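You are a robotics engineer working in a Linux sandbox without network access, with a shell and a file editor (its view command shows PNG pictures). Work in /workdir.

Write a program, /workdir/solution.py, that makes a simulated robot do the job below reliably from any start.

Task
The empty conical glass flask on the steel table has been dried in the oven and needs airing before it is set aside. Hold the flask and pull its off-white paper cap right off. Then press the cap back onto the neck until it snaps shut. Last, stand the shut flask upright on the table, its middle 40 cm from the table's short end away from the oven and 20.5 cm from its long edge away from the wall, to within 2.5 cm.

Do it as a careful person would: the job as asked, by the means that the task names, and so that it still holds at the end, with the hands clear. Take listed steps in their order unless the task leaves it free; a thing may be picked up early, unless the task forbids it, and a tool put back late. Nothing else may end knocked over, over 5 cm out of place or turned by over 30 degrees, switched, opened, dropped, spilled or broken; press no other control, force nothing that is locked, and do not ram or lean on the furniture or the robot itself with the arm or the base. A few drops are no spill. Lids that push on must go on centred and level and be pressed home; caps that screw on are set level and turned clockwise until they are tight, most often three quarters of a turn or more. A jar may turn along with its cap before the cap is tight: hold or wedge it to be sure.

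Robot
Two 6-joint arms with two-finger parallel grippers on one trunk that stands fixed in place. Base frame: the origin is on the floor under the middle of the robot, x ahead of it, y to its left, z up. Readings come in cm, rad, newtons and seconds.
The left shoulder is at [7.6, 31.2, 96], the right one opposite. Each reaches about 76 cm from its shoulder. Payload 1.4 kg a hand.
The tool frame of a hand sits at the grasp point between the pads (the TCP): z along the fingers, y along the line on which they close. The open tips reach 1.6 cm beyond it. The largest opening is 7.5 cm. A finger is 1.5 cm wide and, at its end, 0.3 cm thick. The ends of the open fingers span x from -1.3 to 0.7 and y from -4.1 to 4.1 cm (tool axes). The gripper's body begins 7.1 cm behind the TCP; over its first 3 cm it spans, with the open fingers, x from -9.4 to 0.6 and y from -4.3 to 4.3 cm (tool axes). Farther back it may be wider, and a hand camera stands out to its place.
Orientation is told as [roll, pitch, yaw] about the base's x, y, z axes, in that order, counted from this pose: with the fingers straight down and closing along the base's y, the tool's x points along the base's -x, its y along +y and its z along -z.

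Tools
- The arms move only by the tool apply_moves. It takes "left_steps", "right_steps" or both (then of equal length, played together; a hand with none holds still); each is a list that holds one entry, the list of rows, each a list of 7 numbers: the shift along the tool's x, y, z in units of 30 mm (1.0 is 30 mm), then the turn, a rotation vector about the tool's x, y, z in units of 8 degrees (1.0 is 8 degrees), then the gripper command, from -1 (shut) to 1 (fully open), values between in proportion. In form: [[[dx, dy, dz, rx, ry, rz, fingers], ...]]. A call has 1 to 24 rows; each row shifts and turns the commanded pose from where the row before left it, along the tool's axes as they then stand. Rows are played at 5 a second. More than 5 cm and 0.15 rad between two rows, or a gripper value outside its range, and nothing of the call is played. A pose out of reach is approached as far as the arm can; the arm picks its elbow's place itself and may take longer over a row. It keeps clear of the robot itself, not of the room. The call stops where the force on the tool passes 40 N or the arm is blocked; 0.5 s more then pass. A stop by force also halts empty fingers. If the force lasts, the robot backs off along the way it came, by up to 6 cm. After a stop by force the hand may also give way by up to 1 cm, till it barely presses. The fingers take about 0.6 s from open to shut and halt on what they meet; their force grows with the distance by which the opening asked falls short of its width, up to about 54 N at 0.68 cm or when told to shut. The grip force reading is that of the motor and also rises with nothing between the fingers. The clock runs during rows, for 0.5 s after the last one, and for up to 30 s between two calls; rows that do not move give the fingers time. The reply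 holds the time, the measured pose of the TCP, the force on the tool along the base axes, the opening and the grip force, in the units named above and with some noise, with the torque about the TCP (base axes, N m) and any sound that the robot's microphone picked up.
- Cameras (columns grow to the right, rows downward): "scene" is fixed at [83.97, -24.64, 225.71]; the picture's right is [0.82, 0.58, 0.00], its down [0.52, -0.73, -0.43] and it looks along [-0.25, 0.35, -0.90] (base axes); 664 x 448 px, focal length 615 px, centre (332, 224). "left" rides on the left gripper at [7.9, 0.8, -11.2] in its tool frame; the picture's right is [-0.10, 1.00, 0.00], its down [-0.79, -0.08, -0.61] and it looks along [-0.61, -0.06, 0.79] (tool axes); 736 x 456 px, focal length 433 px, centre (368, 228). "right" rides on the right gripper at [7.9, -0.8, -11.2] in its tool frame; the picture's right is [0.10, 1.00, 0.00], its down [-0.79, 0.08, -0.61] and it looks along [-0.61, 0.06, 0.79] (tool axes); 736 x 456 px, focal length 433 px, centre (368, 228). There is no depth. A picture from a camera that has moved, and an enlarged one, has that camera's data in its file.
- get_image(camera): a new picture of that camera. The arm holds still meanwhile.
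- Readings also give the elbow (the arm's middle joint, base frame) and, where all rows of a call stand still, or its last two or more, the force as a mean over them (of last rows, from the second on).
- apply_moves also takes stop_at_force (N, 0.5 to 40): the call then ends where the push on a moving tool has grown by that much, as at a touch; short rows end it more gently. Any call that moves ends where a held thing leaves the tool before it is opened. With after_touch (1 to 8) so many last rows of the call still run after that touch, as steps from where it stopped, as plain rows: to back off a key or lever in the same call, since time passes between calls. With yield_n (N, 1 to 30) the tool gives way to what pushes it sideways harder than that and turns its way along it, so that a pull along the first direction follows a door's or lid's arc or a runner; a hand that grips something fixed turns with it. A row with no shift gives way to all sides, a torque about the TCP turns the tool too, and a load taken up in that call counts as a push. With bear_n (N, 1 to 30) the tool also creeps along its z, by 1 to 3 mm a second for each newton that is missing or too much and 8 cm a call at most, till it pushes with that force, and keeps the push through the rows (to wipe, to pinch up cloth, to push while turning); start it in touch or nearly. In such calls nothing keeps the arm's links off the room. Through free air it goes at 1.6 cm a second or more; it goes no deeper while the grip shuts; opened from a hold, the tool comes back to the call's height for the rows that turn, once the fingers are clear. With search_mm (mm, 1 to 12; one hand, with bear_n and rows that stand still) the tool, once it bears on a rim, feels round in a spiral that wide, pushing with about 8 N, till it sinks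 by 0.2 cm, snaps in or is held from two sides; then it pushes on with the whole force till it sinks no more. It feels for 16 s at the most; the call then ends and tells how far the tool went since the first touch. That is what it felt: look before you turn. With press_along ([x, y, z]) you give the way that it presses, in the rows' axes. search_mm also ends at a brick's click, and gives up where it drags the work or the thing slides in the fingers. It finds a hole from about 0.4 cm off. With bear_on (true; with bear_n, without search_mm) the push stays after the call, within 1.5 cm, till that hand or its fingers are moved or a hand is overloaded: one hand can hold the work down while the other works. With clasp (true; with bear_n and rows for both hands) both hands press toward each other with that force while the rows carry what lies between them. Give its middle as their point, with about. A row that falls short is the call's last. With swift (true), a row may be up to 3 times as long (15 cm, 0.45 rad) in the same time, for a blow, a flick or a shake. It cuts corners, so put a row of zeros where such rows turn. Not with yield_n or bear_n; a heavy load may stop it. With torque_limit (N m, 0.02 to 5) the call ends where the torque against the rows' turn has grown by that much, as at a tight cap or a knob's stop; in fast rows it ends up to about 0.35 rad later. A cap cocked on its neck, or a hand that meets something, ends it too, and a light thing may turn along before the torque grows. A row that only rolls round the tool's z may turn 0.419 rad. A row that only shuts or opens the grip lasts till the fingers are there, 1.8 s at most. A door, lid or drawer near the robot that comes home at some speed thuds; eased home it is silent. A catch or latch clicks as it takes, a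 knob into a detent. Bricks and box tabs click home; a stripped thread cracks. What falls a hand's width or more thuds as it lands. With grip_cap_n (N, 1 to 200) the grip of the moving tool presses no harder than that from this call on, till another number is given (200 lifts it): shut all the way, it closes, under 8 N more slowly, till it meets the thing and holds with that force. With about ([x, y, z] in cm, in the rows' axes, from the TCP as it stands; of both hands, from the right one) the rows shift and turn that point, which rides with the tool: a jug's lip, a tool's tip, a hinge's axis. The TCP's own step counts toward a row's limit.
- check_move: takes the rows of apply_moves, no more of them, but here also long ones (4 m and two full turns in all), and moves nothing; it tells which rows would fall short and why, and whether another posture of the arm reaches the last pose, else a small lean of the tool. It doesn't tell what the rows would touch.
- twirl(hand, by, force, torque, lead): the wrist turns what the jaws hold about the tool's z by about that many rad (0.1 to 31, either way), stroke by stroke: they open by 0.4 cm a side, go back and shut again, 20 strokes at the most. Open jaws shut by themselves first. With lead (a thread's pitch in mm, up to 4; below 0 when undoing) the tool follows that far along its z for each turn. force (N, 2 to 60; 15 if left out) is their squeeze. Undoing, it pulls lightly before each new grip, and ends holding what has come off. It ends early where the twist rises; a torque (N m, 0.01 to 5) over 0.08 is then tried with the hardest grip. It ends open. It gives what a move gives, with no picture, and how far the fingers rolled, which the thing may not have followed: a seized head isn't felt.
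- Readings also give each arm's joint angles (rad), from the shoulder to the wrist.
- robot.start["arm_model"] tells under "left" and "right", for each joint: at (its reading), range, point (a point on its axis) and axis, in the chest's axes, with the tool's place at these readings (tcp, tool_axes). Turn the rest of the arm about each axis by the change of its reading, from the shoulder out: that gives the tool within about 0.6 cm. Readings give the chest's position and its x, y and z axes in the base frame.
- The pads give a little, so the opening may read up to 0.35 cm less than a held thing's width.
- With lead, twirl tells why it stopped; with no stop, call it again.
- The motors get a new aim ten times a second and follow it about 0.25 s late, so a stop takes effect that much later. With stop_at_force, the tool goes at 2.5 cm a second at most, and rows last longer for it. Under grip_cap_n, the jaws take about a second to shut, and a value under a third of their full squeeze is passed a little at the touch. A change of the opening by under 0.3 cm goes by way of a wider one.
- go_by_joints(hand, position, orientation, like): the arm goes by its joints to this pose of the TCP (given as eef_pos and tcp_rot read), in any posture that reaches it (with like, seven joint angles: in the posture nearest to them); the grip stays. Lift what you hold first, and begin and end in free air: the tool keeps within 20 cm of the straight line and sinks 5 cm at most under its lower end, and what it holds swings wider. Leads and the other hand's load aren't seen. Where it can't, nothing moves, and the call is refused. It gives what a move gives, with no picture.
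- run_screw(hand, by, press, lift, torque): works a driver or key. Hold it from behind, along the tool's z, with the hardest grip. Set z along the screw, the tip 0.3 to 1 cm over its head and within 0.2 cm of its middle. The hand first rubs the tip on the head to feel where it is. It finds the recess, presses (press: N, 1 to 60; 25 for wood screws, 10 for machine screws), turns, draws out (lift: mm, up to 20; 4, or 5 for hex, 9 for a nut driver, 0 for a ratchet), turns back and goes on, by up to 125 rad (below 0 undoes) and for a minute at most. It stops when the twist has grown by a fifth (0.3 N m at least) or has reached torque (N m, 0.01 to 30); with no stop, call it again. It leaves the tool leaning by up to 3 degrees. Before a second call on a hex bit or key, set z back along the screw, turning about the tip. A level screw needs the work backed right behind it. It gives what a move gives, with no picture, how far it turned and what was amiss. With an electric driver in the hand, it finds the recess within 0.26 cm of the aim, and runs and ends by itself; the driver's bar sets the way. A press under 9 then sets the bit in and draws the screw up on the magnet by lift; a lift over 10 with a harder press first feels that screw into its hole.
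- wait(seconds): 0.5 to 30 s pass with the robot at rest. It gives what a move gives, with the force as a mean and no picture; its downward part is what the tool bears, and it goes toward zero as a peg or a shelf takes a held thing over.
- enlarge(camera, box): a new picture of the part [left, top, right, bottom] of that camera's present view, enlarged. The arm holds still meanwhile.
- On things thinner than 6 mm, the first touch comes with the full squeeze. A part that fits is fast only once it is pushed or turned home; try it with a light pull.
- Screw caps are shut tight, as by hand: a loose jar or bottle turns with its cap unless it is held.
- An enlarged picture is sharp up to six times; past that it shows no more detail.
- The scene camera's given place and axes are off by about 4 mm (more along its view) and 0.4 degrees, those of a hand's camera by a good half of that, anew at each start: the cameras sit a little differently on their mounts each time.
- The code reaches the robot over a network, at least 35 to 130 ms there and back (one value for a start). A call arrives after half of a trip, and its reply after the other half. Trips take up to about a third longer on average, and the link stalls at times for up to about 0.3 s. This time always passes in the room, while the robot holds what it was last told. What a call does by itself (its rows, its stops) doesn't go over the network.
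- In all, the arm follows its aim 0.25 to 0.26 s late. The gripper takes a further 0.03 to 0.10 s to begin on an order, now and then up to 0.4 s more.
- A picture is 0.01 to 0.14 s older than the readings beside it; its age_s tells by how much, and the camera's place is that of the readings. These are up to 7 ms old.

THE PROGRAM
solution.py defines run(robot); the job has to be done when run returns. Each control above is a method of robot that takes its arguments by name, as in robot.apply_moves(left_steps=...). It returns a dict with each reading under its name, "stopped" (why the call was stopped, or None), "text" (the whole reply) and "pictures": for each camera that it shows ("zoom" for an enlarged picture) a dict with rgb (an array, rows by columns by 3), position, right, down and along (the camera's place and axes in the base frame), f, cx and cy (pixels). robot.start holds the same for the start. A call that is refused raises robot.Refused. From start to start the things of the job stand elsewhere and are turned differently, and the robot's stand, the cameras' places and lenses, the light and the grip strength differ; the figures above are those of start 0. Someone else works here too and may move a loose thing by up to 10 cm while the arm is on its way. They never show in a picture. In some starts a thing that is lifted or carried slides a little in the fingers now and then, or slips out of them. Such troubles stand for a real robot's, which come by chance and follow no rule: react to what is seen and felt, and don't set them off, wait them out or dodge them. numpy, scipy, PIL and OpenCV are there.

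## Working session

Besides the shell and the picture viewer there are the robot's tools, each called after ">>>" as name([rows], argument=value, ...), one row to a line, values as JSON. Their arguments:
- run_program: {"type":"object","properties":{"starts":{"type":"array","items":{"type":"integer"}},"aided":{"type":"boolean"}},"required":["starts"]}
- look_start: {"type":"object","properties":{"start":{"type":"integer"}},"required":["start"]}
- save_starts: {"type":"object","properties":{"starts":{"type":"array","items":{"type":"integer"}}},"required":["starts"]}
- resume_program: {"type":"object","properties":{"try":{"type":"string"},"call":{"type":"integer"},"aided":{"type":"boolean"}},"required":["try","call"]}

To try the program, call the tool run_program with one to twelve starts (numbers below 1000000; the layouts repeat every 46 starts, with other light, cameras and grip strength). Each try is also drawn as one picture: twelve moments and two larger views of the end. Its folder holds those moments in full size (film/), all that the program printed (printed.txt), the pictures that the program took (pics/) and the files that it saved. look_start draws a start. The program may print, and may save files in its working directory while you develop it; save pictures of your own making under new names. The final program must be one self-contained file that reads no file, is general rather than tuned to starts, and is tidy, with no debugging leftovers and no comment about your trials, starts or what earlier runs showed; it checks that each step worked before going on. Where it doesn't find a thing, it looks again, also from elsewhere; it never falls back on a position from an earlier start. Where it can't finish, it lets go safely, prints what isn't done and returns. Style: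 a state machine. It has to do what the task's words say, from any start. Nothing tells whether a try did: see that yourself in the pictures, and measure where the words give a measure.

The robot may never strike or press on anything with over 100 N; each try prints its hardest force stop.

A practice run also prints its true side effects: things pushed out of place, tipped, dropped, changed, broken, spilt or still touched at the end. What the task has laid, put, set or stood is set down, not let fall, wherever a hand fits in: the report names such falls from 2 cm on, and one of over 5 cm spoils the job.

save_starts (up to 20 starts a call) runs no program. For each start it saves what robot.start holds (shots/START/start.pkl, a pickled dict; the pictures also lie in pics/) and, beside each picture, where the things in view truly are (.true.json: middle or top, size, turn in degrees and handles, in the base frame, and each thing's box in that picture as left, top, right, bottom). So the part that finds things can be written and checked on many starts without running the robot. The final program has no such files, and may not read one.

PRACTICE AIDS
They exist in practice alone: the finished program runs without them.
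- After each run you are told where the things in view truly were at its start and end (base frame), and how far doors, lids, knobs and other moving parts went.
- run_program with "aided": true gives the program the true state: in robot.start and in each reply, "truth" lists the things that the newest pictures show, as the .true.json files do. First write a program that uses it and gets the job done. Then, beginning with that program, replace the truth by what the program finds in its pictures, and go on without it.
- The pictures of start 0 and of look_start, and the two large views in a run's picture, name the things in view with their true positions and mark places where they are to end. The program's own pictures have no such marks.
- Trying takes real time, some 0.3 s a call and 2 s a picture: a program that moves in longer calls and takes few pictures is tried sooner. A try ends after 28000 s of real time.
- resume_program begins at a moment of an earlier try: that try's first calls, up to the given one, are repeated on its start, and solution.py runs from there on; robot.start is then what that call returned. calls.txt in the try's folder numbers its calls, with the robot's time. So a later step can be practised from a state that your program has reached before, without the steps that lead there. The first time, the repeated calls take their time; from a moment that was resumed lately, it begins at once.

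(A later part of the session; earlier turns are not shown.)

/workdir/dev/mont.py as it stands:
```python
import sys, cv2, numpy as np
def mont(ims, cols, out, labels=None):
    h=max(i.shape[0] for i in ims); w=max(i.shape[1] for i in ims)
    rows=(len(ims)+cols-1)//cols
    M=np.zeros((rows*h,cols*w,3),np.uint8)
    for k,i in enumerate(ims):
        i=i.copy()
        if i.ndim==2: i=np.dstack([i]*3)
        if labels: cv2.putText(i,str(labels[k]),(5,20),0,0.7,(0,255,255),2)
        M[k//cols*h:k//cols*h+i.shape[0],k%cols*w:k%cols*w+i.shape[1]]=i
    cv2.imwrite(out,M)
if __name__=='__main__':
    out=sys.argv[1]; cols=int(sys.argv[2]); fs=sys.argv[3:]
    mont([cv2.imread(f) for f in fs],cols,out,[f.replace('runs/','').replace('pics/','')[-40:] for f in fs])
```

```bash
cd /workdir && cat dev/p5_job.py dev/x1.py dev/mk.sh dev/pr.sh dev/v.py dev/logw.py
```

```text
# ---------------------------------------------------------------- moving and looking

class Trouble(Exception):
    """A step has not worked out."""


class Body:
    """The robot's moves and senses."""

    def __init__(self, robot):
        self.robot = robot
        self.arms = [Arm(robot.start, side) for side in SIDES]
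        self.cap_shut = True

    def play(self, rows, **options):
        """Play rows for some arms, and listen for the cap. Tells whether they all ran."""
        for first in range(0, max(map(len, rows.values())), 24):
            steps = {arm.side + "_steps": [part[first:first + 24]] for arm, part in rows.items()}
            reply = self.robot.apply_moves(**steps, **options)
            heard = str(reply.get("heard"))
            if "pop" in heard or "snap" in heard:
                self.cap_shut = heard.rfind("snap") > heard.rfind("pop")
            for arm in self.arms:
                arm.read(reply)
            if reply["stopped"] or "heard" in reply or any("reach" in key for key in reply): print("   !", reply["t"], reply["stopped"], heard, [k for k in reply if "reach" in k])  #DBG
            for arm in rows:
                if reply["stopped"] or any(key.startswith(arm.side + " hand out of reach") for key in reply):
                    arm.command = arm.pose
            if reply["stopped"]:
                return False
        return True

    def move(self, paths, step=3.0, push=None):
        """Lead arms through poses, so many cm a row. With a push (N), they are in touch with something."""
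        legs = {arm: list(zip([arm.pose, *path], path)) for arm, path in paths.items()}
        lengths = [[max(norm(b[0] - a[0]), 25 * norm(rotvec(b[1] @ a[1].T))) for a, b in part] for part in legs.values()]
        counts = np.max(lengths, axis=0) // step + 1
        rows = {}
        for arm, part in legs.items():
            poses = [between(*leg, (k + 1) / count) for leg, count in zip(part, counts) for k in range(int(count))]
            rows[arm] = arm.rows(poses, None if push is None else [push] * len(poses))
        ran = self.play(rows)
        if ran and push is None:
            for arm in paths:
                arm.learn_lead()
        return ran

    def reach(self, arm, pose, step=3.0, within=0.5):
        """Go to a pose through free air, and come to rest this near to it if the joints allow."""
        for _ in range(4):
            if not self.move({arm: [pose]}, step):
                raise Trouble(f"the {arm.side} hand was stopped")
            if norm(arm.pose[0] - pose[0]) < within:
                return
        if norm(arm.pose[0] - pose[0]) > 1.0:
            raise Trouble(f"the {arm.side} hand did not get to its place")

    def lean(self, arm, pose, force):
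        """Hold a pose and push downward with this force, or upward if it is below zero."""
        return self.move({arm: [pose, pose]}, 0.5, -force * UP)

    def fingers(self, arm, value, force=30):
        arm.fingers = value
        self.play({arm: [[0, 0, 0, 0, 0, 0, value]]}, grip_cap_n=force)

    def scene(self):
        view = View(self.robot.get_image(camera="scene")["pictures"]["scene"])
        hide_arms(view, self.arms)
        return view

    def hand_view(self, arm, tool=None):
        return View(self.robot.get_image(camera=arm.side)["pictures"][arm.side], tool)


# ---------------------------------------------------------------- the job

class Job:
    """A state machine: each state is a method that checks its own work and gives the next state."""

    ENTRY_TILT = 0.48
    ENTRY_SHIFTS = (0.0, -0.45, 0.45, 0.0, -0.9, 0.9, -0.25, 0.25)

    def __init__(self, robot):
        self.body = Body(robot)
        self.table = self.planner = self.work = self.carry = None
        self.flask = None  # its foot, as the scene camera tells it
        self.holder = self.foot = self.grip = None  # the arm that has the flask, and its foot as that arm tells it
        self.seat = self.band = None  # the pulling hand's pose with the cap home, and the band in that hand's axes
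        self.aired = False
        self.visits = Counter()

    def run(self):
        state = self.unfold
        while state is not None:
            self.visits[state.__name__] += 1
            print("STATE", state.__name__)  #DBG
            try:
                state = state()
            except (Trouble, self.body.robot.Refused) as trouble:
                print(f"Trouble in {state.__name__}: {trouble}")
                self.visits["troubles"] += 1
                state = self.recover if self.visits["troubles"] < 12 else self.report

    # ---- finding out what is next

    def unfold(self):
        """Raise both hands over the table's height and bring them to rest, out of the scene camera's way."""
        self.body.move({arm: [(np.maximum(arm.pose[0], [-np.inf, -np.inf, TABLE_HEIGHT + 9]), arm.pose[1]), rest_pose(arm)]
                        for arm in self.body.arms})
        return self.survey

    def survey(self):
        view = self.body.scene()
        self.table = self.table or find_table(view)
        self.flask = self.table and find_cap(view, self.table)
        if self.flask is None:
            return self.search
        self.planner = Planner(self.body.arms, self.table, find_obstacles(view, self.table, self.flask))
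        print("flask", self.flask, self.table.place(self.flask))  #DBG
        return self.decide

    def search(self):
        """Draw the arms farther aside and look again."""
        if self.visits["search"] > 4:
            print("The flask was not found.")
            return self.report
        self.body.move({arm: [rest_pose(arm, 8.0 * (self.visits["search"] % 2))] for arm in self.body.arms})
        return self.survey

    def decide(self):
        if self.visits["decide"] > 16:
            return self.report
        if self.aired and self.body.cap_shut:
            if self.miss() < min(1.0 + 0.25 * self.visits["set_down"], 2.0):
                return self.report
            self.carry = self.planner.carry(self.flask, self.table.point(GOAL))
        else:
            self.work = self.planner.work(self.flask)
            spot = self.planner.work_place(self.flask) if self.work.strain > 3.5 else self.flask
            print("work", self.work.strain, self.work.holder.side, np.degrees([self.work.hold.heading, self.work.pull.heading, self.work.hold.dip]), spot)  #DBG
            if self.work.strain < self.planner.work(spot).strain + 1.5 + 5 * self.visits["set_down"]:
                return self.hold_flask if self.work.strain < HOPELESS else self.report
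            self.carry = self.planner.carry(self.flask, spot)
        if self.carry is None:
            print("No hand can carry the flask from where it stands.")
            return self.report
        return self.pick_up

    def miss(self):
        return norm(self.table.place(self.flask) - GOAL)

    def close_in(self, arm, foot, grip):
        """Bring an open hand round the flask, aiming anew by its camera at each halt.
        Gives the flask's foot and the grip as that arm's readings tell them."""
        for halt, leeway in enumerate((4.5, 2.2, 1.3)):
            self.body.reach(arm, approach(arm, foot, grip)[halt], (3.0, 1.5, 1.2)[halt], (1.0, 0.4, 0.25)[halt])
            expected, axis = foot + BAND_HEIGHT * UP, turn(level(grip.heading) * grip.roll) @ UP
            view = self.body.hand_view(arm)
            band = find_band(view, expected, axis, leeway)
            if band is None:
                raise Trouble("the flask is not where it was seen")
            fitted, axis, evidence = fit_outline(view, band, axis) if halt < 2 else (band, axis, 0.0)
            print("  look", arm.side, halt, "band", band - expected, "fit", fitted - band, "roll %.1f ev %.2f" % (np.degrees(swing(UP, axis) @ level(grip.heading)), evidence))  #DBG
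            if evidence > 0.3:
                band, grip = fitted, grip._replace(roll=np.clip(swing(UP, axis) @ level(grip.heading), -0.16, 0.16))
            sight = unit(band - view.place)
            foot = foot + (band - expected) - sight * ((band - expected) @ sight) * (0.5 if halt == 2 else 0.0)
        self.body.reach(arm, grip_pose(foot, grip, 4.0), 1.0, 0.3)
        self.body.reach(arm, grip_pose(foot, grip), 1.0, 0.15)
        return foot, grip

    def take(self, arm, grip):
        self.foot, self.grip = self.close_in(arm, self.flask, grip)
        self.body.fingers(arm, -1, 28)
        print("  took", arm.side, arm.opening, self.foot, np.degrees(self.grip.roll))  #DBG
        if not 4.75 < arm.opening < 7.0:
            raise Trouble("the fingers did not close on the flask's cone")
        self.holder = arm

    # ---- carrying the flask

    def pick_up(self):
        self.take(self.carry.arm, self.carry.grip)
        return self.carry_over

    def carry_over(self):
        arm, lead, width = self.holder, self.holder.sag, self.holder.opening
        target = self.carry.target + (self.foot - self.flask)
        path = carry_path(self.foot, self.grip, target, self.carry.heading, self.carry.bow)
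        poses = [grip_pose(*step, rise=CARRY_LIFT) for step in path]
        print("  carry", self.carry.strain, target, np.degrees([self.grip.heading, self.carry.heading, self.grip.dip]), self.carry.bow)  #DBG
        self.body.reach(arm, poses[0], 0.6, 0.4)
        if not self.body.move({arm: poses[1:]}, 1.3) or arm.opening < width - 1.2:
            raise Trouble("the flask slipped")
        self.body.reach(arm, poses[-1], 0.6, 0.4)
        print("  carried", arm.opening, arm.pose[0], arm.q, arm.sag - lead)  #DBG
        (self.foot, self.grip), arm.sag = path[-1], lead
        return self.set_down

    def set_down(self):
        """Lower the flask till the table stops it."""
        arm, pose = self.holder, grip_pose(self.foot, self.grip)
        for force in (0.0, 1.5, 3.0, 4.5, 6.0):
            before = arm.pose[0][2]
            self.body.lean(arm, pose, force)
            print("  down", force, arm.pose[0] - pose[0], arm.force[2])  #DBG
            if force > 2 and before - arm.pose[0][2] < 0.2:
                break
        return self.let_go

    def let_go(self):
        self.withdraw(self.holder)
        self.holder = None
        return self.survey

    def withdraw(self, arm):
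        """Ease off, open the fingers, back out and go to rest."""
        if arm.fingers < 1:
            self.body.lean(arm, arm.pose, 0.0)
            self.body.fingers(arm, 1)
        place, axes = arm.pose
        back = -unit(axes[:, 2] * [1, 1, 0])
        bend = np.arctan2(-back[1], -back[0]) - straight_heading(arm, place)
        clear = place + 12.0 * (turn(-0.4 * bend * UP) @ back)
        clear[2] = max(place[2] + 2, TABLE_HEIGHT + 14)
        if norm(place - rest_pose(arm)[0]) > 10:
            self.body.move({arm: [(place + 5.5 * back + 0.5 * UP, axes), (clear, turn(-0.4 * bend * UP) @ axes)]}, 1.4)
        self.body.move({arm: [rest_pose(arm)]})

    # ---- taking the cap off and putting it back

    def hold_flask(self):
        """Grip the cone and press the flask onto the table."""
        self.take(self.work.holder, self.work.hold)
        pose = self.holder.pose
        for force in (3.0, 8.0):
            self.body.lean(self.holder, pose, force)
            if self.holder.pose[0][2] < pose[0][2] - 1.2:
                raise Trouble("the flask does not bear the hand")
        return self.grip_cap

    def grip_cap(self):
        arm = self.work.puller
        foot, grip = self.close_in(arm, self.flask, self.work.pull)
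        self.body.fingers(arm, -1, 40)
        print("  cap", arm.opening, foot, np.degrees(grip.roll), arm.pose[0] - grip_pose(foot, grip)[0], arm.q)  #DBG
        if not self.has_cap():
            raise Trouble("the fingers did not close on the cap")
        self.body.lean(arm, arm.pose, 0.0)
        self.seat = arm.pose
        self.band = self.band_in_hand(self.seat[1].T @ (foot + BAND_HEIGHT * UP - self.seat[0]))
        print("  band in hand", self.band)  #DBG
        if self.band is None:
            raise Trouble("the cap is not seen between the fingers")
        return self.press_cap if self.aired else self.pull_cap

    def has_cap(self):
        return self.work is not None and self.work.puller.fingers < 0 and abs(self.work.puller.opening - 4.6) < 0.7

    def band_in_hand(self, expected):
        arm = self.work.puller
        return find_band(self.body.hand_view(arm, arm.pose), expected, self.seat[1].T @ UP, 2.5)

    def cap_pose(self, lift, ahead=0.0, aside=0.0, tilt=0.0, slid=np.zeros(3)):
        """The hand's pose that puts the cap's mouth so far from its seat, with the cap's top leaning
        toward the robot by the tilt; slid is how far the cap has moved in the hand's axes."""
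        place, axes = self.seat
        forward = unit(axes[:, 2] * [1, 1, 0])
        way = -inward(self.work.puller)
        mouth = axes @ (self.band * [1, 0, 1]) + (CAP_MOUTH - BAND_HEIGHT) * UP
        roll = turn(axes[:, 2] * tilt * way)
        shift = lift * UP + ahead * forward + aside * way * np.cross(UP, forward)
        return place + mouth + shift - roll @ (mouth + axes @ slid), roll @ axes

    def pull_cap(self):
        """Pull harder and harder till the cap pops, then take it clear of the neck and let the flask air."""
        arm = self.work.puller
        for force in np.arange(1.0, 16.0):
            if not self.body.cap_shut or arm.pose[0][2] > self.seat[0][2] + 1.5:
                break
            self.body.lean(arm, self.cap_pose(0.4), -force)
        self.body.move({arm: [self.cap_pose(CLEAR_LIFT)]}, 0.6, 0 * UP)
        if not self.has_cap() or self.body.cap_shut:
            raise Trouble("the cap did not come off")
        self.body.reach(arm, self.cap_pose(CLEAR_LIFT), 0.6)
        self.body.reach(arm, self.cap_pose(CLEAR_LIFT + 3.0, aside=-2.5), 0.8)
        self.aired = True
        self.body.robot.wait(seconds=2.0)
        return self.enter_cap

    def enter_cap(self):
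        """Hook the tilted cap's low rim over the lip, slide it across till it nests, and level it."""
        arm, tilt = self.work.puller, self.ENTRY_TILT
        if self.visits["enter_cap"] > 2 * len(self.ENTRY_SHIFTS):
            return self.lay_cap_down
        ahead = self.ENTRY_SHIFTS[(self.visits["enter_cap"] - 1) % len(self.ENTRY_SHIFTS)]
        band = self.band_in_hand(self.band)
        if not self.has_cap():
            raise Trouble("the cap slipped out")
        slid = np.zeros(3) if band is None else (band - self.band) * [1, 0, 1]
        print("  slid", slid)  #DBG
        self.body.reach(arm, self.cap_pose(5.8, ahead, -1.0, tilt, slid), 0.8, 0.15)
        self.probe("hover")  #DBG
        landing = [(lift, -1.0) for lift in np.linspace(5.4, 3.6, 6)]
        sliding = [(3.3 - 0.3 * aside, aside) for aside in np.linspace(-0.9, 0.9, 12)]
        path = [self.cap_pose(lift, ahead, aside, tilt, slid) for lift, aside in landing + sliding]
        self.body.play({arm: arm.rows(path, [-np.interp(k, (3, 6), (0, 2)) * UP for k in range(len(path))])})
        self.probe("slid")  #DBG
        path = [self.cap_pose(3.0 - 0.5 * share, ahead, 0.9 - 0.4 * share, tilt * (1 - share), slid)
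                for share in np.linspace(0, 1, 16)]
        self.body.play({arm: arm.rows(path, [-1.8 * UP] * len(path))})
        self.probe("level")  #DBG
        if arm.pose[0][2] < self.cap_pose(3.2, slid=slid)[0][2]:
            self.seat = self.cap_pose(0.0, ahead / 2, slid=slid)
            self.band = self.band + slid
            return self.press_cap
        return self.lift_again

    def lift_again(self):
        self.body.move({self.work.puller: [self.cap_pose(CLEAR_LIFT + 1.0)]}, 0.6, 0 * UP)
        return self.enter_cap

    def press_cap(self):
        """Press the cap down till it snaps."""
        arm = self.work.puller
        for force in np.arange(1.0, 15.0):
            self.body.lean(arm, self.cap_pose(-0.2), force)
            if self.body.cap_shut:
                self.probe("snap %d" % force)  #DBG
                return self.release_cap
            if arm.pose[0][2] < self.seat[0][2] - 1.5:
                break
        return self.lift_again

    def release_cap(self):
        """Let go of the cap; if it stays shut, carry the flask on with the hand that has it."""
        self.withdraw(self.work.puller)
        if not self.body.cap_shut:
            return self.grip_cap if self.visits["grip_cap"] < 6 else self.let_go
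        self.body.lean(self.holder, self.holder.pose, 0.0)
        self.carry = self.planner.carry(self.flask, self.table.point(GOAL), (self.holder, self.grip))
        return self.carry_over if self.carry and self.carry.strain < 4 else self.let_go

    # ---- when things go wrong

    def recover(self):
        if self.has_cap() and self.work.puller is not self.holder and self.aired and not self.body.cap_shut:
            return self.lift_again
        for arm in sorted(self.body.arms, key=lambda arm: arm is self.holder):
            self.withdraw(arm)
        self.holder = None
        return self.survey

    def lay_cap_down(self):
        return self.report

    def report(self):
        undone = [what for what, done in (
            ("the cap has not been pulled off", self.aired),
            ("the cap is not snapped shut", self.body.cap_shut),
            ("the flask does not stand at its place", self.flask is not None and self.miss() < 2.5)) if not done]
        print("Not done: " + "; ".join(undone) + "." if undone else
              f"Done: the flask is aired, shut and {self.miss():.1f} cm from its place.")

    def probe(self, tag):  #DBG
        if "truth" not in self.body.robot.start: print("  ", tag, "read", self.work.puller.pose[0] - self.seat[0]); return  #DBG
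        T = {t["name"]: t for t in self.body.robot.get_image(camera=self.work.puller.side)["truth"]}  #DBG
        F, C = T.get("conical flask"), T.get("paper cover")  #DBG
        if F and C: print("  ", tag, "true", np.array(C["centre"]) - F["centre"] - [0, 0, 5.6], C["tilt"], F["tilt"], "read", self.work.puller.pose[0] - self.seat[0], F["centre"])  #DBG


def run(robot):
    np.set_printoptions(precision=2, suppress=True, linewidth=200)  #DBG
    Job(robot).run()

VAR={
 'A':dict(t=.35,way=[(5.3,-.8,0,1,0),(3.6,-.8,2,1,6),(3.1,.9,2,1,12),(2.5,.5,1.8,0,14)]),
 'B':dict(t=.35,way=[(5.2,-1.,0,1,0),(4.5,-.8,0,1,4),(3.7,.6,0,1,10),(3.1,.7,1.5,1,4),(2.5,.4,1.5,0,14)]),
 'C':dict(t=.48,way=[(5.4,-1.,0,1,0),(4.6,-.9,0,1,4),(3.9,.6,0,1,10),(3.1,.7,1.5,1,4),(2.5,.4,1.5,0,16)]),
}
def truth(self):
    T = {t["name"]: t for t in self.body.robot.get_image(camera=self.work.puller.side)["truth"]}
    F, C = T.get("conical flask"), T.get("paper cover")
    return (np.array(C["centre"]) - F["centre"] - [0, 0, 5.6]).round(1).tolist()+[C['tilt'],F['tilt']] if F and C else None
def attempt(self,v,ahead,aside):
    arm=self.work.puller; V=VAR[v]; W=np.array(V['way'])
    P=lambda w:self.cap_pose(w[0],ahead,w[1]+aside,V['t']*w[3])
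    self.body.reach(arm,P(W[0]),.8,.15)
    seq=[a+(b-a)*(k+1)/b[4] for a,b in zip(W,W[1:]) for k in range(int(b[4]))]; n=int(W[-1,4]); out=[]
    for part in (seq[:-n],seq[-n:]):
        self.body.play({arm:arm.rows([P(w) for w in part],[-w[2]*UP for w in part])})
        if not out: out=[truth(self),(arm.pose[0]-P(part[-1])[0]).round(1)]
    lift=arm.pose[0][2]-self.seat[0][2]
    return lift<3.2,out+[round(lift,1)]
def home(self):
    arm=self.work.puller
    for f in (1.5,3,5,8):
        self.body.lean(arm,self.cap_pose(-.2),f)
        if self.body.cap_shut: break
    else: print('NOSNAP'); return
    self.body.lean(arm,arm.pose,0.); self.seat=(arm.pose[0],self.seat[1])
    for f in (1.5,3,5,8):
        if not self.body.cap_shut: break
        self.body.lean(arm,self.cap_pose(.4),-f)
def harness(self):
    arm=self.work.puller; up=lambda:self.body.move({arm:[self.cap_pose(5.8)]},.7,0*UP)
    for ahead,aside in ((0,0),(.35,0),(-.35,0),(0,-.4),(0,.4)):
        for v in VAR:
            if not self.has_cap(): print('LOST'); return None
            ok,o=attempt(self,v,ahead,aside); print('RES',v,ahead,aside,'ok' if ok else 'FAIL',o)
            for k in range(4):
                if ok: break
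                up(); ok,o=attempt(self,'B',(-.15,.2,-.45,.5)[k],.2); print('   reset',ok,o)
            if ok: home(self)
            up()
Job.enter_cap=harness
cd /workdir
if [ "$1" = final ]; then cat dev/p[1-9]_*.py | grep -v '#DBG' > solution.py; else cat dev/p[1-9]_*.py $2 dev/logw.py > solution.py; fi
python3 -m py_compile solution.py && wc -l solution.py; rm -rf __pycache__
d=$(ls -d runs/$1* | tail -1); grep -v '^$' $d/printed.txt | sed "s/[][(),']//g; s/  */ /g" | cut -c1-${2:-200}
import cv2,sys,glob
sys.path.insert(0,'dev')
from mont import mont
P=sorted(glob.glob('runs/%s*'%sys.argv[1]))[-1]+'/pics/'
sc=float(sys.argv[2]); cols=int(sys.argv[3])
fs=[f for k in sys.argv[4:] for f in sorted(glob.glob(P+'%03d_*.png'%int(k)))]
import json
ims=[]
for f in fs:
    i=cv2.imread(f)
    if json.load(open(f[:-3]+'json'))['position'][2]<180: i=i[::-1,::-1].copy()
    ims.append(cv2.resize(i,None,fx=sc,fy=sc,interpolation=cv2.INTER_AREA))
mont(ims,cols,'dev/m1.png',[f.split('/')[-1][:-4] for f in fs])

import pickle as _pk
class _Logged:
    def __init__(s,r): s._r=r; s.start=r.start; s.Refused=r.Refused; s.log=[('start',{},s._strip(r.start))]; s.pics=[]
    def _strip(s,rep):
        d={k:v for k,v in rep.items() if k!='pictures'}
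        d['pictures']={c:{k:v for k,v in p.items() if k!='rgb'} for c,p in rep.get('pictures',{}).items()}
        return d
    def __getattr__(s,n):
        f=getattr(s._r,n)
        def g(**kw):
            rep=f(**kw); s.log.append((n,kw,s._strip(rep))); return rep
        return g
_run=run
def run(robot):
    L=_Logged(robot)
    try: _run(L)
    finally: _pk.dump(L.log,open('log.pkl','wb')); print('\n'*3000)
```

```bash
cd /workdir && cat dev/e8.py; echo ------; cat dev/e9.py; echo -----; cat dev/ds.py; ls runs; ls runs/016*/ | head -30
```

```text
def run(robot):
    b=B(robot); L,Rr=b.a['left'],b.a['right']
    f=np.array([t for t in robot.start['truth'] if t['name']=='conical flask'][0]['centre'])
    b.go({h:(np.array([*a.pose[0][:2],max(99,a.pose[0][2]-1)]),a.pose[1]) for h,a in b.a.items()})
    T={};G={};V={}
    for h,sg,z,pit in(('left',1,103.8,15),('right',-1,98,20)):
        R=tool_axes(-sg*np.radians(86),np.radians(pit)); d=unit(R[:,2]*[1,1,0])
        G[h]=(np.array([f[0],f[1],z])-d*(0.5 if h=='right' else 0.),R); T[h]=(G[h][0]-d*8+[0,0,1],R)
        V[h]=(np.array([f[0],f[1],100])-level(-sg*1.0)*13,tool_axes(-sg*1.0,np.radians(35)))
    b.go(V); b.tr('left'); b.tr('right')
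    b.go({h:(np.array([f[0],f[1],98.5])-level(-sg*1.5)*8,tool_axes(-sg*1.5,np.radians(28))) for h,sg in(('left',1),('right',-1))},it=2); b.tr('left'); F,_=b.tr('right')
    if norm(np.array(F['centre'])-f)>.5: print('moved',F); return
    b.go(T,it=2); b.tr('left'); b.tr('right')
    b.go({'right':G['right']},it=3,step=1.5); b.tr('right'); b.grip('right',-1,grip_cap_n=30); F,_=b.tr('right'); print(F['centre'],F['tilt'])
    h0=Rr.pose; b.play({'right':Rr.rows([h0]*6,[np.array([0,0,-k*1.3]) for k in range(1,7)])}); F,_=b.tr('right'); print(F['centre'],F['tilt'],Rr.pose[0]-h0[0],np.degrees(rotvec(Rr.pose[1]@h0[1].T)),Rr.force,Rr.opening)
    b.go({'left':(G['left'][0]+np.array(F['centre'])-f,G['left'][1])},it=3,step=1.5); b.tr('left'); b.grip('left',-1,grip_cap_n=40)
    b.go({'left':L.pose},learn=False)
    def rel(tag):
        F,C=b.tr('left'); d=np.array(C['centre'])-F['centre']-[0,0,5.6]; print(tag,'true',d,C['tilt'],F['tilt'],'read',L.pose[0]-p0[0],'fl',F['centre'],L.force[2]); return d
    p0=L.pose; rel('seat'); print(L.q,Rr.q)
    fw=unit(p0[1][:,2]*[1,1,0]); side=np.cross(UP,fw); mouth=p0[0]-[0,0,3.0]
    def at(o,along,lift,tilt):
        S=turn(-side*np.radians(tilt)); return mouth+[*o,lift]+fw*along+S@(p0[0]-mouth),S@p0[1]
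    TH=20
    for lat,alo in ([0,0],[.15,0],[-.15,0],[.3,0],[-.3,0],[0,.4],[0,-.4],[.5,0],[-.5,0]):
        for i in range(1,12):
            if L.pose[0][2]>p0[0][2]+1: break
            b.go({'left':at([0,0],0,.4,0)},push=[0,0,i*1.],learn=False)
            if 'heard' in b.last: break
        b.go({'left':at([0,0],0,6,0)},step=.6)
        o=np.zeros(2)
        for k in range(3):
            b.go({'left':at(o,-.8,5.3,TH)},step=.5); F,C=b.tr('left'); d=np.array(C['centre'])-F['centre']+fw*2.5*np.sin(np.radians(TH))
            er=(d-side*lat-fw*(alo-.8))[:2]
            if norm(er)<.1: break
            o=o-er*.8
        print('hover',lat,alo,'err',er,'o',o)
        path=[at(o,-.8,z,TH) for z in np.linspace(5,3.6,6)]+[at(o,a,3.4-.3*a,TH) for a in np.linspace(-.7,.9,12)]
        b.play({'left':L.rows(path,[np.array([0,0,-2*min(1,max(0,(k-3)/3))]) for k in range(len(path))])}); rel('  slid')
        path=[at(o*(1-.5*s),.9-.4*s,3.1-s*.6,TH*(1-s)) for s in np.linspace(0,1,14)]
        b.play({'left':L.rows(path[:7],[np.array([0,0,-2.])]*7)}); d=rel('  half')
        b.play({'left':L.rows(path[7:],[np.array([0,0,-1.5])]*7)}); d=rel('  level')
        if d[2]>3.7: print('FAIL'); continue
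        b.go({'left':p0},step=.4,learn=False)
        for i in range(1,12):
            if 'heard' in b.last: break
            b.go({'left':(p0[0]-[0,0,.3],p0[1])},push=[0,0,-i*1.],learn=False)
        b.go({'left':L.pose},learn=False); rel('  end %d'%i); p0=L.pose; mouth=p0[0]-[0,0,3.0]
    b.go({'left':L.pose},learn=False); b.grip('left',1); b.go({'left':T['left']})
    print('\n'*3000)
------
def run(robot):
    b=B(robot); L,Rr=b.a['left'],b.a['right']
    f=np.array([t for t in robot.start['truth'] if t['name']=='conical flask'][0]['centre'])
    b.go({h:(np.array([*a.pose[0][:2],max(99,a.pose[0][2]-1)]),a.pose[1]) for h,a in b.a.items()})
    T={};G={};V={}
    for h,sg,z,pit in(('left',1,103.8,15),('right',-1,98,20)):
        R=tool_axes(-sg*np.radians(86),np.radians(pit)); d=unit(R[:,2]*[1,1,0])
        G[h]=(np.array([f[0],f[1],z])-d*(0.5 if h=='right' else 0.),R); T[h]=(G[h][0]-d*8+[0,0,1],R)
        V[h]=(np.array([f[0],f[1],100])-level(-sg*1.0)*13,tool_axes(-sg*1.0,np.radians(35)))
    b.go(V); b.tr('left'); b.tr('right')
    b.go({h:(np.array([f[0],f[1],98.5])-level(-sg*1.5)*8,tool_axes(-sg*1.5,np.radians(28))) for h,sg in(('left',1),('right',-1))},it=2); b.tr('left'); F,_=b.tr('right')
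    if norm(np.array(F['centre'])-f)>.5: print('moved',F); return
    b.go(T,it=2); b.tr('left'); b.tr('right')
    b.go({'right':G['right']},it=3,step=1.5); b.tr('right'); b.grip('right',-1,grip_cap_n=30); F,_=b.tr('right'); print(F['centre'],F['tilt'])
    h0=Rr.pose; b.play({'right':Rr.rows([h0]*6,[np.array([0,0,-k*1.3]) for k in range(1,7)])}); F,_=b.tr('right'); print(F['centre'],F['tilt'],Rr.pose[0]-h0[0],np.degrees(rotvec(Rr.pose[1]@h0[1].T)),Rr.force,Rr.opening)
    b.go({'left':(G['left'][0]+np.array(F['centre'])-f,G['left'][1])},it=3,step=1.5); b.tr('left'); b.grip('left',-1,grip_cap_n=40)
    b.go({'left':L.pose},learn=False)
    def rel(tag):
        F,C=b.tr('left'); d=np.array(C['centre'])-F['centre']-[0,0,5.6]; print(tag,'true',d,C['tilt'],F['tilt'],'read',L.pose[0]-p0[0],'fl',F['centre'],L.force[2]); return d
    p0=L.pose; rel('seat'); print(L.q,Rr.q)
    fw=unit(p0[1][:,2]*[1,1,0]); side=np.cross(UP,fw); mouth=p0[0]-[0,0,3.0]
    def at(o,along,lift,tilt):
        S=turn(p0[1][:,2]*np.radians(tilt)*W); return mouth+[*o,lift]+W*side*along+S@(p0[0]-mouth),S@p0[1]
    TH=20
    for lat,alo,W in ([0,0,1],[0,0,-1],[.3,0,1],[-.3,0,1],[.6,0,1],[-.6,0,1]):
        for i in range(1,12):
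            if L.pose[0][2]>p0[0][2]+1: break
            b.go({'left':at([0,0],0,.4,0)},push=[0,0,i*1.],learn=False)
            if 'heard' in b.last: break
        b.go({'left':at([0,0],0,7.5,0)},step=.6); rel('up')
        o=(fw*lat+side*W*alo)[:2]
        b.go({'left':at(o,-.8,5.3,TH)},step=.5,it=2); F,C=b.tr('left'); b.tr('right'); d=np.array(C['centre'])-F['centre']-2.5*(turn(p0[1][:,2]*np.radians(TH)*W)@UP)
        print('hover',lat,alo,W,'true fw,side,z',np.array([d@fw,d@side*W,d[2]-3.1]))
        path=[at(o,-.8,z,TH) for z in np.linspace(5,3.6,6)]+[at(o,a,3.4-.3*a,TH) for a in np.linspace(-.7,.9,12)]
        b.play({'left':L.rows(path,[np.array([0,0,-2*min(1,max(0,(k-3)/3))]) for k in range(len(path))])}); rel('  slid')
        path=[at(o*(1-.5*s),.9-.4*s,3.1-s*.6,TH*(1-s)) for s in np.linspace(0,1,14)]
        b.play({'left':L.rows(path[:7],[np.array([0,0,-2.])]*7)}); d=rel('  half')
        b.play({'left':L.rows(path[7:],[np.array([0,0,-1.5])]*7)}); d=rel('  level')
        if d[2]>3.7: print('FAIL'); continue
        b.go({'left':p0},step=.4,learn=False)
        for i in range(1,12):
            if 'heard' in b.last: break
            b.go({'left':(p0[0]-[0,0,.3],p0[1])},push=[0,0,-i*1.],learn=False)
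        b.go({'left':L.pose},learn=False); rel('  end %d'%i); p0=L.pose; mouth=p0[0]-[0,0,3.0]
    b.go({'left':L.pose},learn=False); b.grip('left',1); b.go({'left':T['left']})
    print('\n'*3000)
-----
import pickle,sys,glob,os,json; sys.path.insert(0,'/workdir/dev')
import numpy as np, cv2
from mont import mont
np.set_printoptions(precision=2,suppress=True,linewidth=200)
def source(*parts):
    import types
    m=types.ModuleType('sol'); exec(compile(''.join(open(f).read() for p in parts for f in glob.glob('/workdir/dev/p%s_*.py'%p)),'sol','exec'),m.__dict__); return m
def pics(run):
    """yield (index in log, call, kw, reply, picture dict, file)"""
    d=sorted(glob.glob('/workdir/runs/%s*'%run))[0]; L=pickle.load(open(d+'/log.pkl','rb'))
    fs=[f for f in sorted(glob.glob(d+'/pics/*.png'),key=lambda f:int(os.path.basename(f).split('_')[0])) if not os.path.basename(f).startswith('000')]; k=0; out=[]
    for i,(n,kw,r) in enumerate(L[1:],1):
        for c,p in r['pictures'].items():
            if k<len(fs): out.append(dict(i=i,call=n,cam=kw.get('camera'),reply=r,pic=p,file=fs[k]))
            k+=1
    return L,out
def load(o): return dict(o['pic'],rgb=cv2.imread(o['file'])[:,:,::-1])
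def thing(r,n): return next((t for t in r.get('truth',[]) if t['name']==n),None)
def draw(v,pts,col=(0,0,255),im=None,r=0):
    if im is None: im=np.ascontiguousarray(v.rgb[:,:,::-1].astype(np.uint8))
    for p in v.project(pts):
        if v.shows(p): cv2.circle(im,tuple(np.rint(p).astype(int).tolist()),r,col,-1)
    return im
def shot(k):
    s=pickle.load(open('/workdir/shots/%d/start.pkl'%k,'rb')); T=json.load(open('/workdir/shots/%d/pics/000_scene.true.json'%k))
    if not isinstance(T,list): T=next(v for v in T.values() if isinstance(v,list) and v and isinstance(v[0],dict))
    return s,{t['name']:t for t in T}
def shots(): return sorted(int(d) for d in os.listdir('/workdir/shots') if d.isdigit())
def truetable(S,T):
    tb=T['prep table top']; a=np.radians(tb['yaw']); return S.Table(np.array(tb['top'])-60*S.level(a)-29.9*S.level(a+np.pi/2),a)
002_start1
005_start2
006_start2
007_start40
008_start40
009_start10
009_start41
010_start37
011_start37
012_start37
013_start37
013_start40
013_start7
015_start10
015_start37
015_start41
016_start0
016_start11
016_start37
016_start40
runs/016_start0/:
calls.txt
film
film.png
log.pkl
pics
printed.txt
solution.py

runs/016_start11/:
calls.txt
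film
film.png
log.pkl
pics
printed.txt
solution.py

runs/016_start37/:
calls.txt
film
film.png
log.pkl
pics
printed.txt
solution.py

runs/016_start40/:
calls.txt
film
```

```bash
cd /workdir && sh dev/pr.sh 016_start40 170 | head -70; ls runs/016_start40/pics | wc -l
```

```text
STATE unfold
STATE survey
flask 56.14 0.17 90. 34.99 8.54
STATE decide
work 3.9647422727431683 left -92. 80. 20.05 52. 3. 90.
STATE pick_up
 look left 0 band 0.98 -1.65 0.57 fit -0.31 0.19 -0.07 roll 4.0 ev 0.70
 look left 1 band -0.29 0.28 0.21 fit -0.15 0.12 0.04 roll 3.5 ev 0.69
 look left 2 band 0.24 0.19 -0.08 fit 0. 0. 0. roll 3.5 ev 0.00
 took left 5.86 56.6 -0.68 90.65 3.5021465970403223
STATE carry_over
 carry 0.3937606762321946 52.45 2.15 90.65 -30.76 -30.43 20.05 0
 carried 5.86 52.07 2.44 99.7 0.55 0.28 1.92 -0.27 1.61 -0.05 0. -0.01 0. -0.03 0. 0. 
STATE set_down
 down 0.0 0.04 -0. -0.1 1.5
 down 1.5 -0.04 -0. -0.1 0.7
 down 3.0 0. 0.01 -0.16 3.0
STATE let_go
STATE survey
flask 52.09 3.15 90. 31.99 4.51
STATE decide
work 1.5731966302892006 right 96. -80. 20.05 52.09 3.15 90. 
STATE hold_flask
 look right 0 band 0.61 1.22 1.29 fit -0.42 -1.03 0.02 roll 0.8 ev 0.80
 look right 1 band -0.34 -0.26 -0.4 fit -0. -0. 0.05 roll 0.2 ev 0.69
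 look right 2 band -0.25 0.18 0.03 fit 0. 0. 0. roll 0.2 ev 0.00
 took right 5.72 51.7 3.16 90.94 0.22859408000581719
STATE grip_cap
 look left 0 band -0.32 -0.38 -0.02 fit 0.5 -0.72 -0.06 roll 4.0 ev 0.66
 look left 1 band -0.42 0.38 -0.32 fit 0.19 -0.92 0.24 roll 5.0 ev 0.54
 look left 2 band 0.34 1.13 -0.07 fit 0. 0. 0. roll 5.0 ev 0.00
 cap 4.59 52.45 2.15 89.93 5.041683098443091 0.12 -0.25 0.16 0.27 0.46 1.7 -0.43 0.45 -0.25
 band in hand 1.79 -0.11 0.45
STATE pull_cap
 ! 71.5 None pop 
STATE harness
Trouble in harness: the left hand did not get to its place
STATE recover
STATE lift_again
STATE harness
Trouble in harness: the left hand did not get to its place
STATE recover
STATE lift_again
STATE harness
RES A 0 0 FAIL -2.1 0.1 4.5 28 0 array-1.4 -0.2 1.3 np.float644.1
 reset False -2.1 0.1 4.4 27 0 array-1.3 -0.3 1.3 np.float644.2
 reset False -1.8 -0.1 4.5 26 0 array-1.2 -0.3 1.5 np.float644.2
 reset False -2.0 0.1 4.4 27 0 array-1.1 -0.5 1.4 np.float644.2
 reset False -1.7 -0.4 4.7 26 0 array-1.1 -0.3 1.6 np.float644.2
RES B 0 0 FAIL -2.0 -0.1 4.4 26 0 array-1.3 -0.4 1.3 np.float644.2
 reset False -1.9 -0.1 4.4 25 0 array-1.2 -0.4 1.4 np.float644.2
 reset False -1.8 -0.2 4.5 25 0 array-1.2 -0.3 1.5 np.float644.2
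 reset True -1.1 0.7 3.7 24 0 array-0.6 -0.1 1. np.float643.2
NOSNAP
RES C 0 0 FAIL -1.7 -0.2 4.6 31 0 array-1. -0.3 1.8 np.float644.1
Trouble in harness: the left hand did not get to its place
STATE recover
STATE lift_again
STATE harness
RES A 0 0 FAIL -1.7 -0.2 4.3 23 0 array-1.3 -0.5 1.3 np.float644.0
 reset False -1.5 -0.1 4.3 22 0 array-1. -0.4 1.3 np.float644.1
 reset False -1.5 -0.2 4.4 22 0 array-1. -0.3 1.3 np.float644.0
 reset True -0.9 0.4 3.5 22 0 array-0.4 -0.3 0.6 np.float643.1
NOSNAP
Trouble in harness: the left hand did not get to its place
STATE recover
STATE lift_again
STATE harness
Trouble in harness: the left hand did not get to its place
STATE recover
66
```

View /workdir/runs/016_start11/film.png

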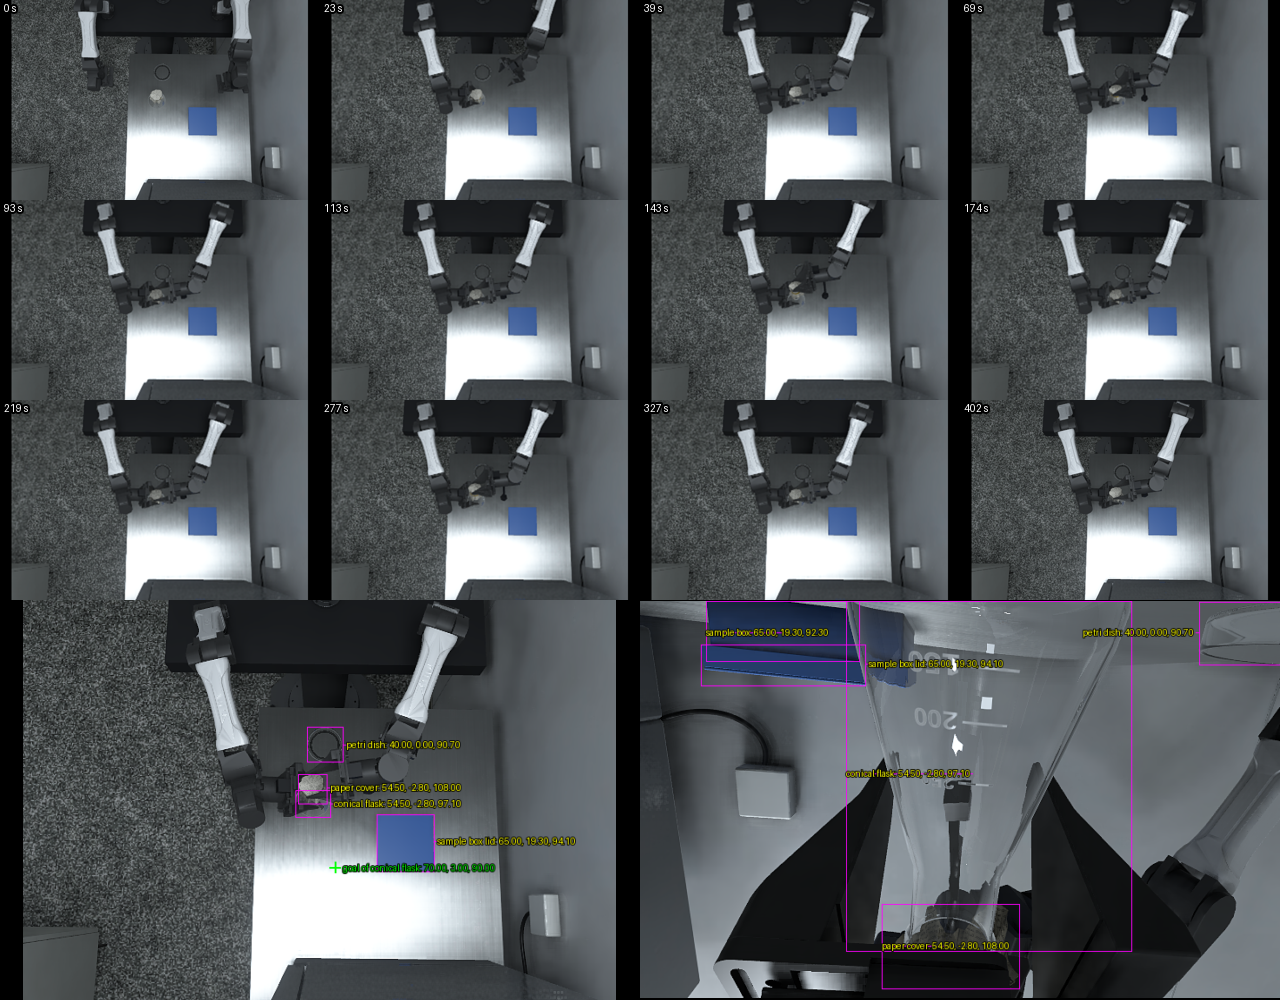

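```bash
cd /workdir && ls runs/016_start40/pics/*.png | head -30 | xargs -n1 basename | tr '\n' ' '; python3 dev/v.py 016_start40 0.8 2 10 11 12 13 14 17; cp dev/m1.png dev/m2.png; ls runs/016_start11/pics/*.png | head -30 | xargs -n1 basename | tr '\n' ' '; python3 dev/v.py 016_start11 0.8 2 7 8 9 10 11 12; sh dev/pr.sh 016_start11 170 | head -32
```

```text
000_left.png 000_right.png 000_scene.png 002_scene.png 005_left.png 007_left.png 009_left.png 030_scene.png 032_right.png 035_right.png 037_right.png 045_left.png 048_left.png 050_left.png 061_left.png 090_left.png 100_left.png 109_left.png 119_left.png 128_left.png 137_left.png 146_left.png 154_left.png 163_left.png 177_left.png 192_left.png 201_left.png 208_left.png 215_left.png 272_left.png 000_left.png 000_right.png 000_scene.png 002_scene.png 004_right.png 007_right.png 010_right.png 021_left.png 023_left.png 025_left.png 035_left.png 046_left.png 059_left.png 071_left.png 085_left.png 101_left.png 116_left.png 126_left.png 138_left.png 145_left.png 154_left.png 167_left.png 176_left.png 182_left.png 192_left.png 199_left.png 213_left.png 219_left.png 229_left.png 242_left.png STATE unfold
STATE survey
flask 53.6 -2.47 90. 24.77 14.43
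STATE decide
work 2.380407071521136 right 92. -84. 20.05 53.6 -2.47 90. 
STATE hold_flask
 look right 0 band 1.75 0.67 -0.93 fit -0.67 -1.04 0.12 roll 2.8 ev 0.74
 look right 1 band 0.22 1.27 0.64 fit -0.19 -1.08 -0.35 roll 2.9 ev 0.65
 look right 2 band -0. 1.06 0.65 fit 0. 0. 0. roll 2.9 ev 0.00
 took right 5.55 54.75 -2.15 89.87 2.9436645773844337
STATE grip_cap
 look left 0 band 0.68 -0.95 0.59 fit -0.03 0.04 0.05 roll -1.6 ev 0.51
 look left 1 band -0.04 1.03 -0. fit 0.17 -0.33 0.11 roll -1.3 ev 0.62
 look left 2 band -0.37 1. -0.5 fit 0. 0. 0. roll -1.3 ev 0.00
 cap 4.61 54.03 -2.22 90.41 -1.3455438200505323 0.09 -0.12 0.35 0.33 0.62 1.43 -0.31 0.44 -0.14
 band in hand 2.24 -0.05 0.41
STATE pull_cap
 ! 36.0 None pop 
STATE harness
RES A 0 0 ok -0.9 -0.2 3.6 19 0 array-0.6 -0.1 0.4 np.float641.4
 ! 57.3 None snap 
 ! 60.3 None pop 
RES B 0 0 ok -0.8 -0.2 3.6 19 0 array-0.5 -0.1 0.5 np.float641.5
 ! 74.0 None snap 
 ! 76.0 None pop 
RES C 0 0 ok -1.3 -0.3 4.8 29 0 array-0.7 -0.1 1.6 np.float641.9
 ! 94.5 None snap 
 ! 96.4 None pop 
RES A 0.35 0 ok -1.3 -0.4 4.5 20 0 array-1.1 -0. 1.3 np.float642.2
 ! 113.7 None snap 
 ! 116.9 None pop 
RES B 0.35 0 ok -0.9 -0.3 4.0 20 0 array-0.7 -0. 0.9 np.float642.0Traceback (most recent call last):
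  File "/workdir/dev/v.py", line 13, in <module>
    mont(ims,cols,'dev/m1.png',[f.split('/')[-1][:-4] for f in fs])
    ~~~~^^^^^^^^^^^^^^^^^^^^^^^^^^^^^^^^^^^^^^^^^^^^^^^^^^^^^^^^^^^
  File "/workdir/dev/mont.py", line 3, in mont
    h=max(i.shape[0] for i in ims); w=max(i.shape[1] for i in ims)
ValueError: max() iterable argument is empty
```

View /workdir/dev/m2.png

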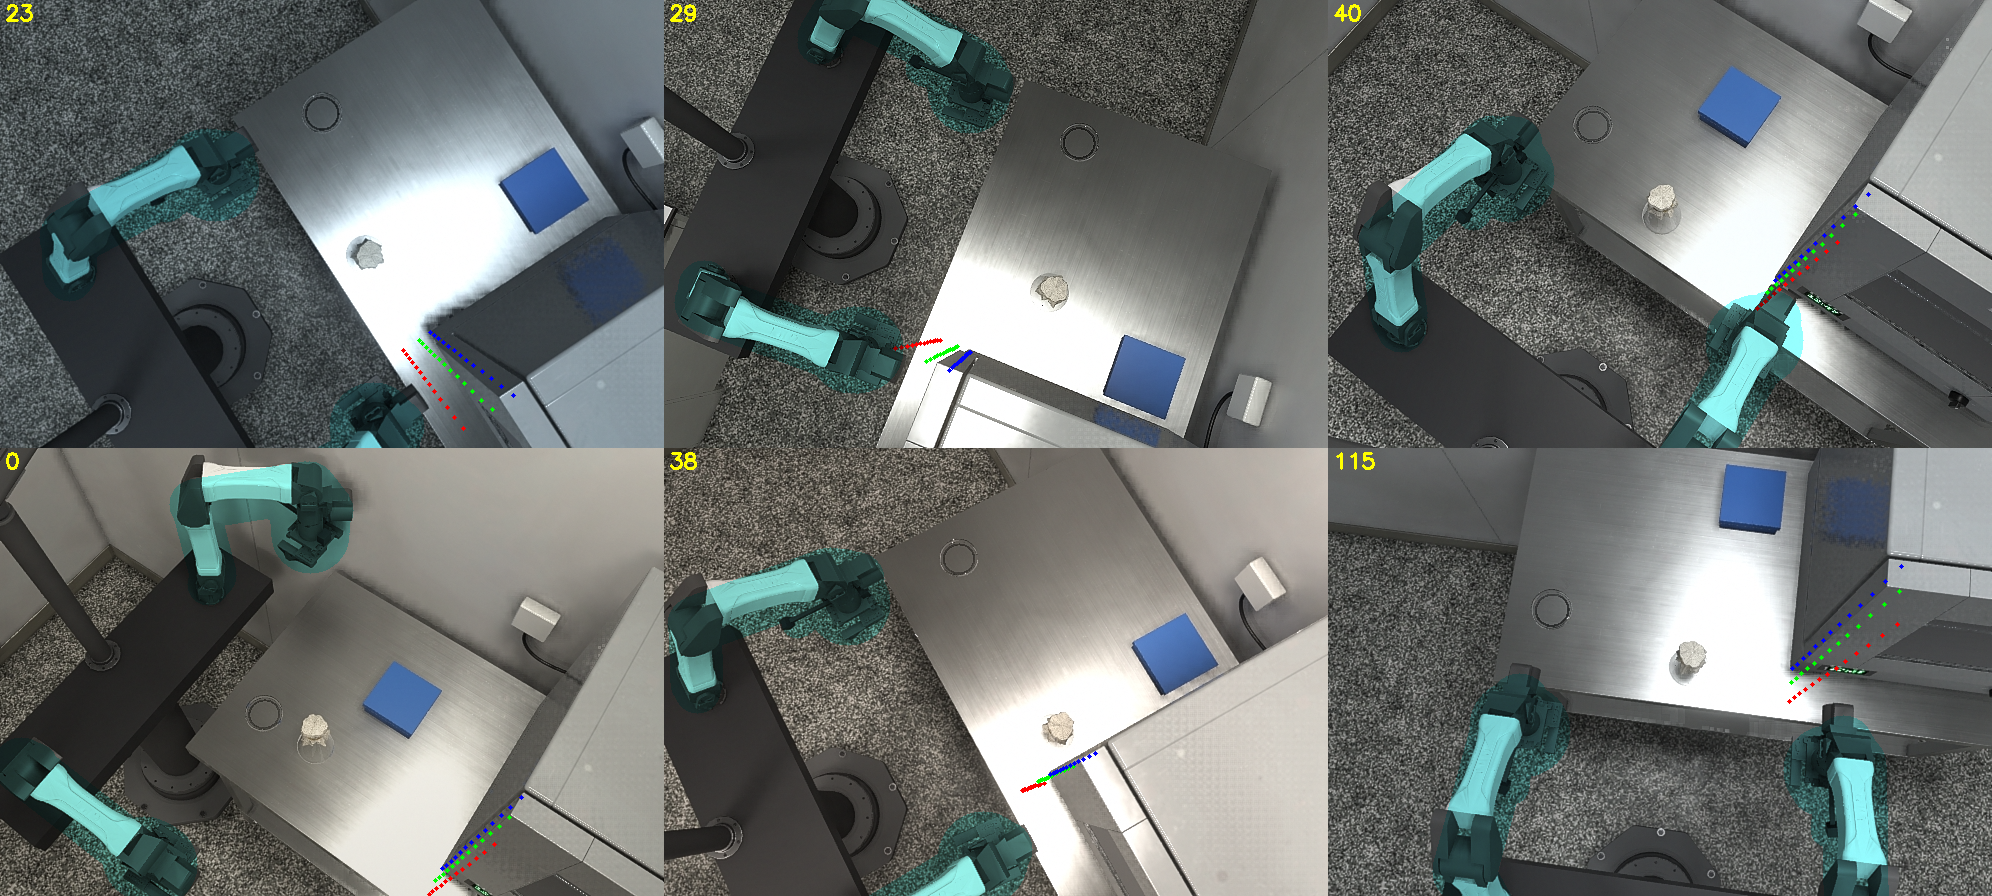

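View /workdir/dev/m1.png

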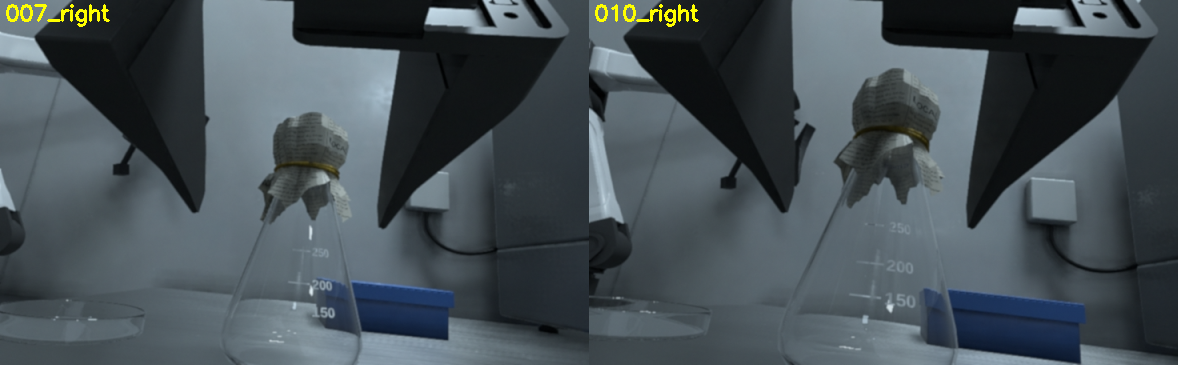

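```bash
cd /workdir && python3 dev/v.py 016_start40 0.9 2 50 61 90 100; cp dev/m1.png dev/m2.png;  python3 dev/v.py 016_start11 0.9 2 25 35 46 59
```

```text
(no output)
```

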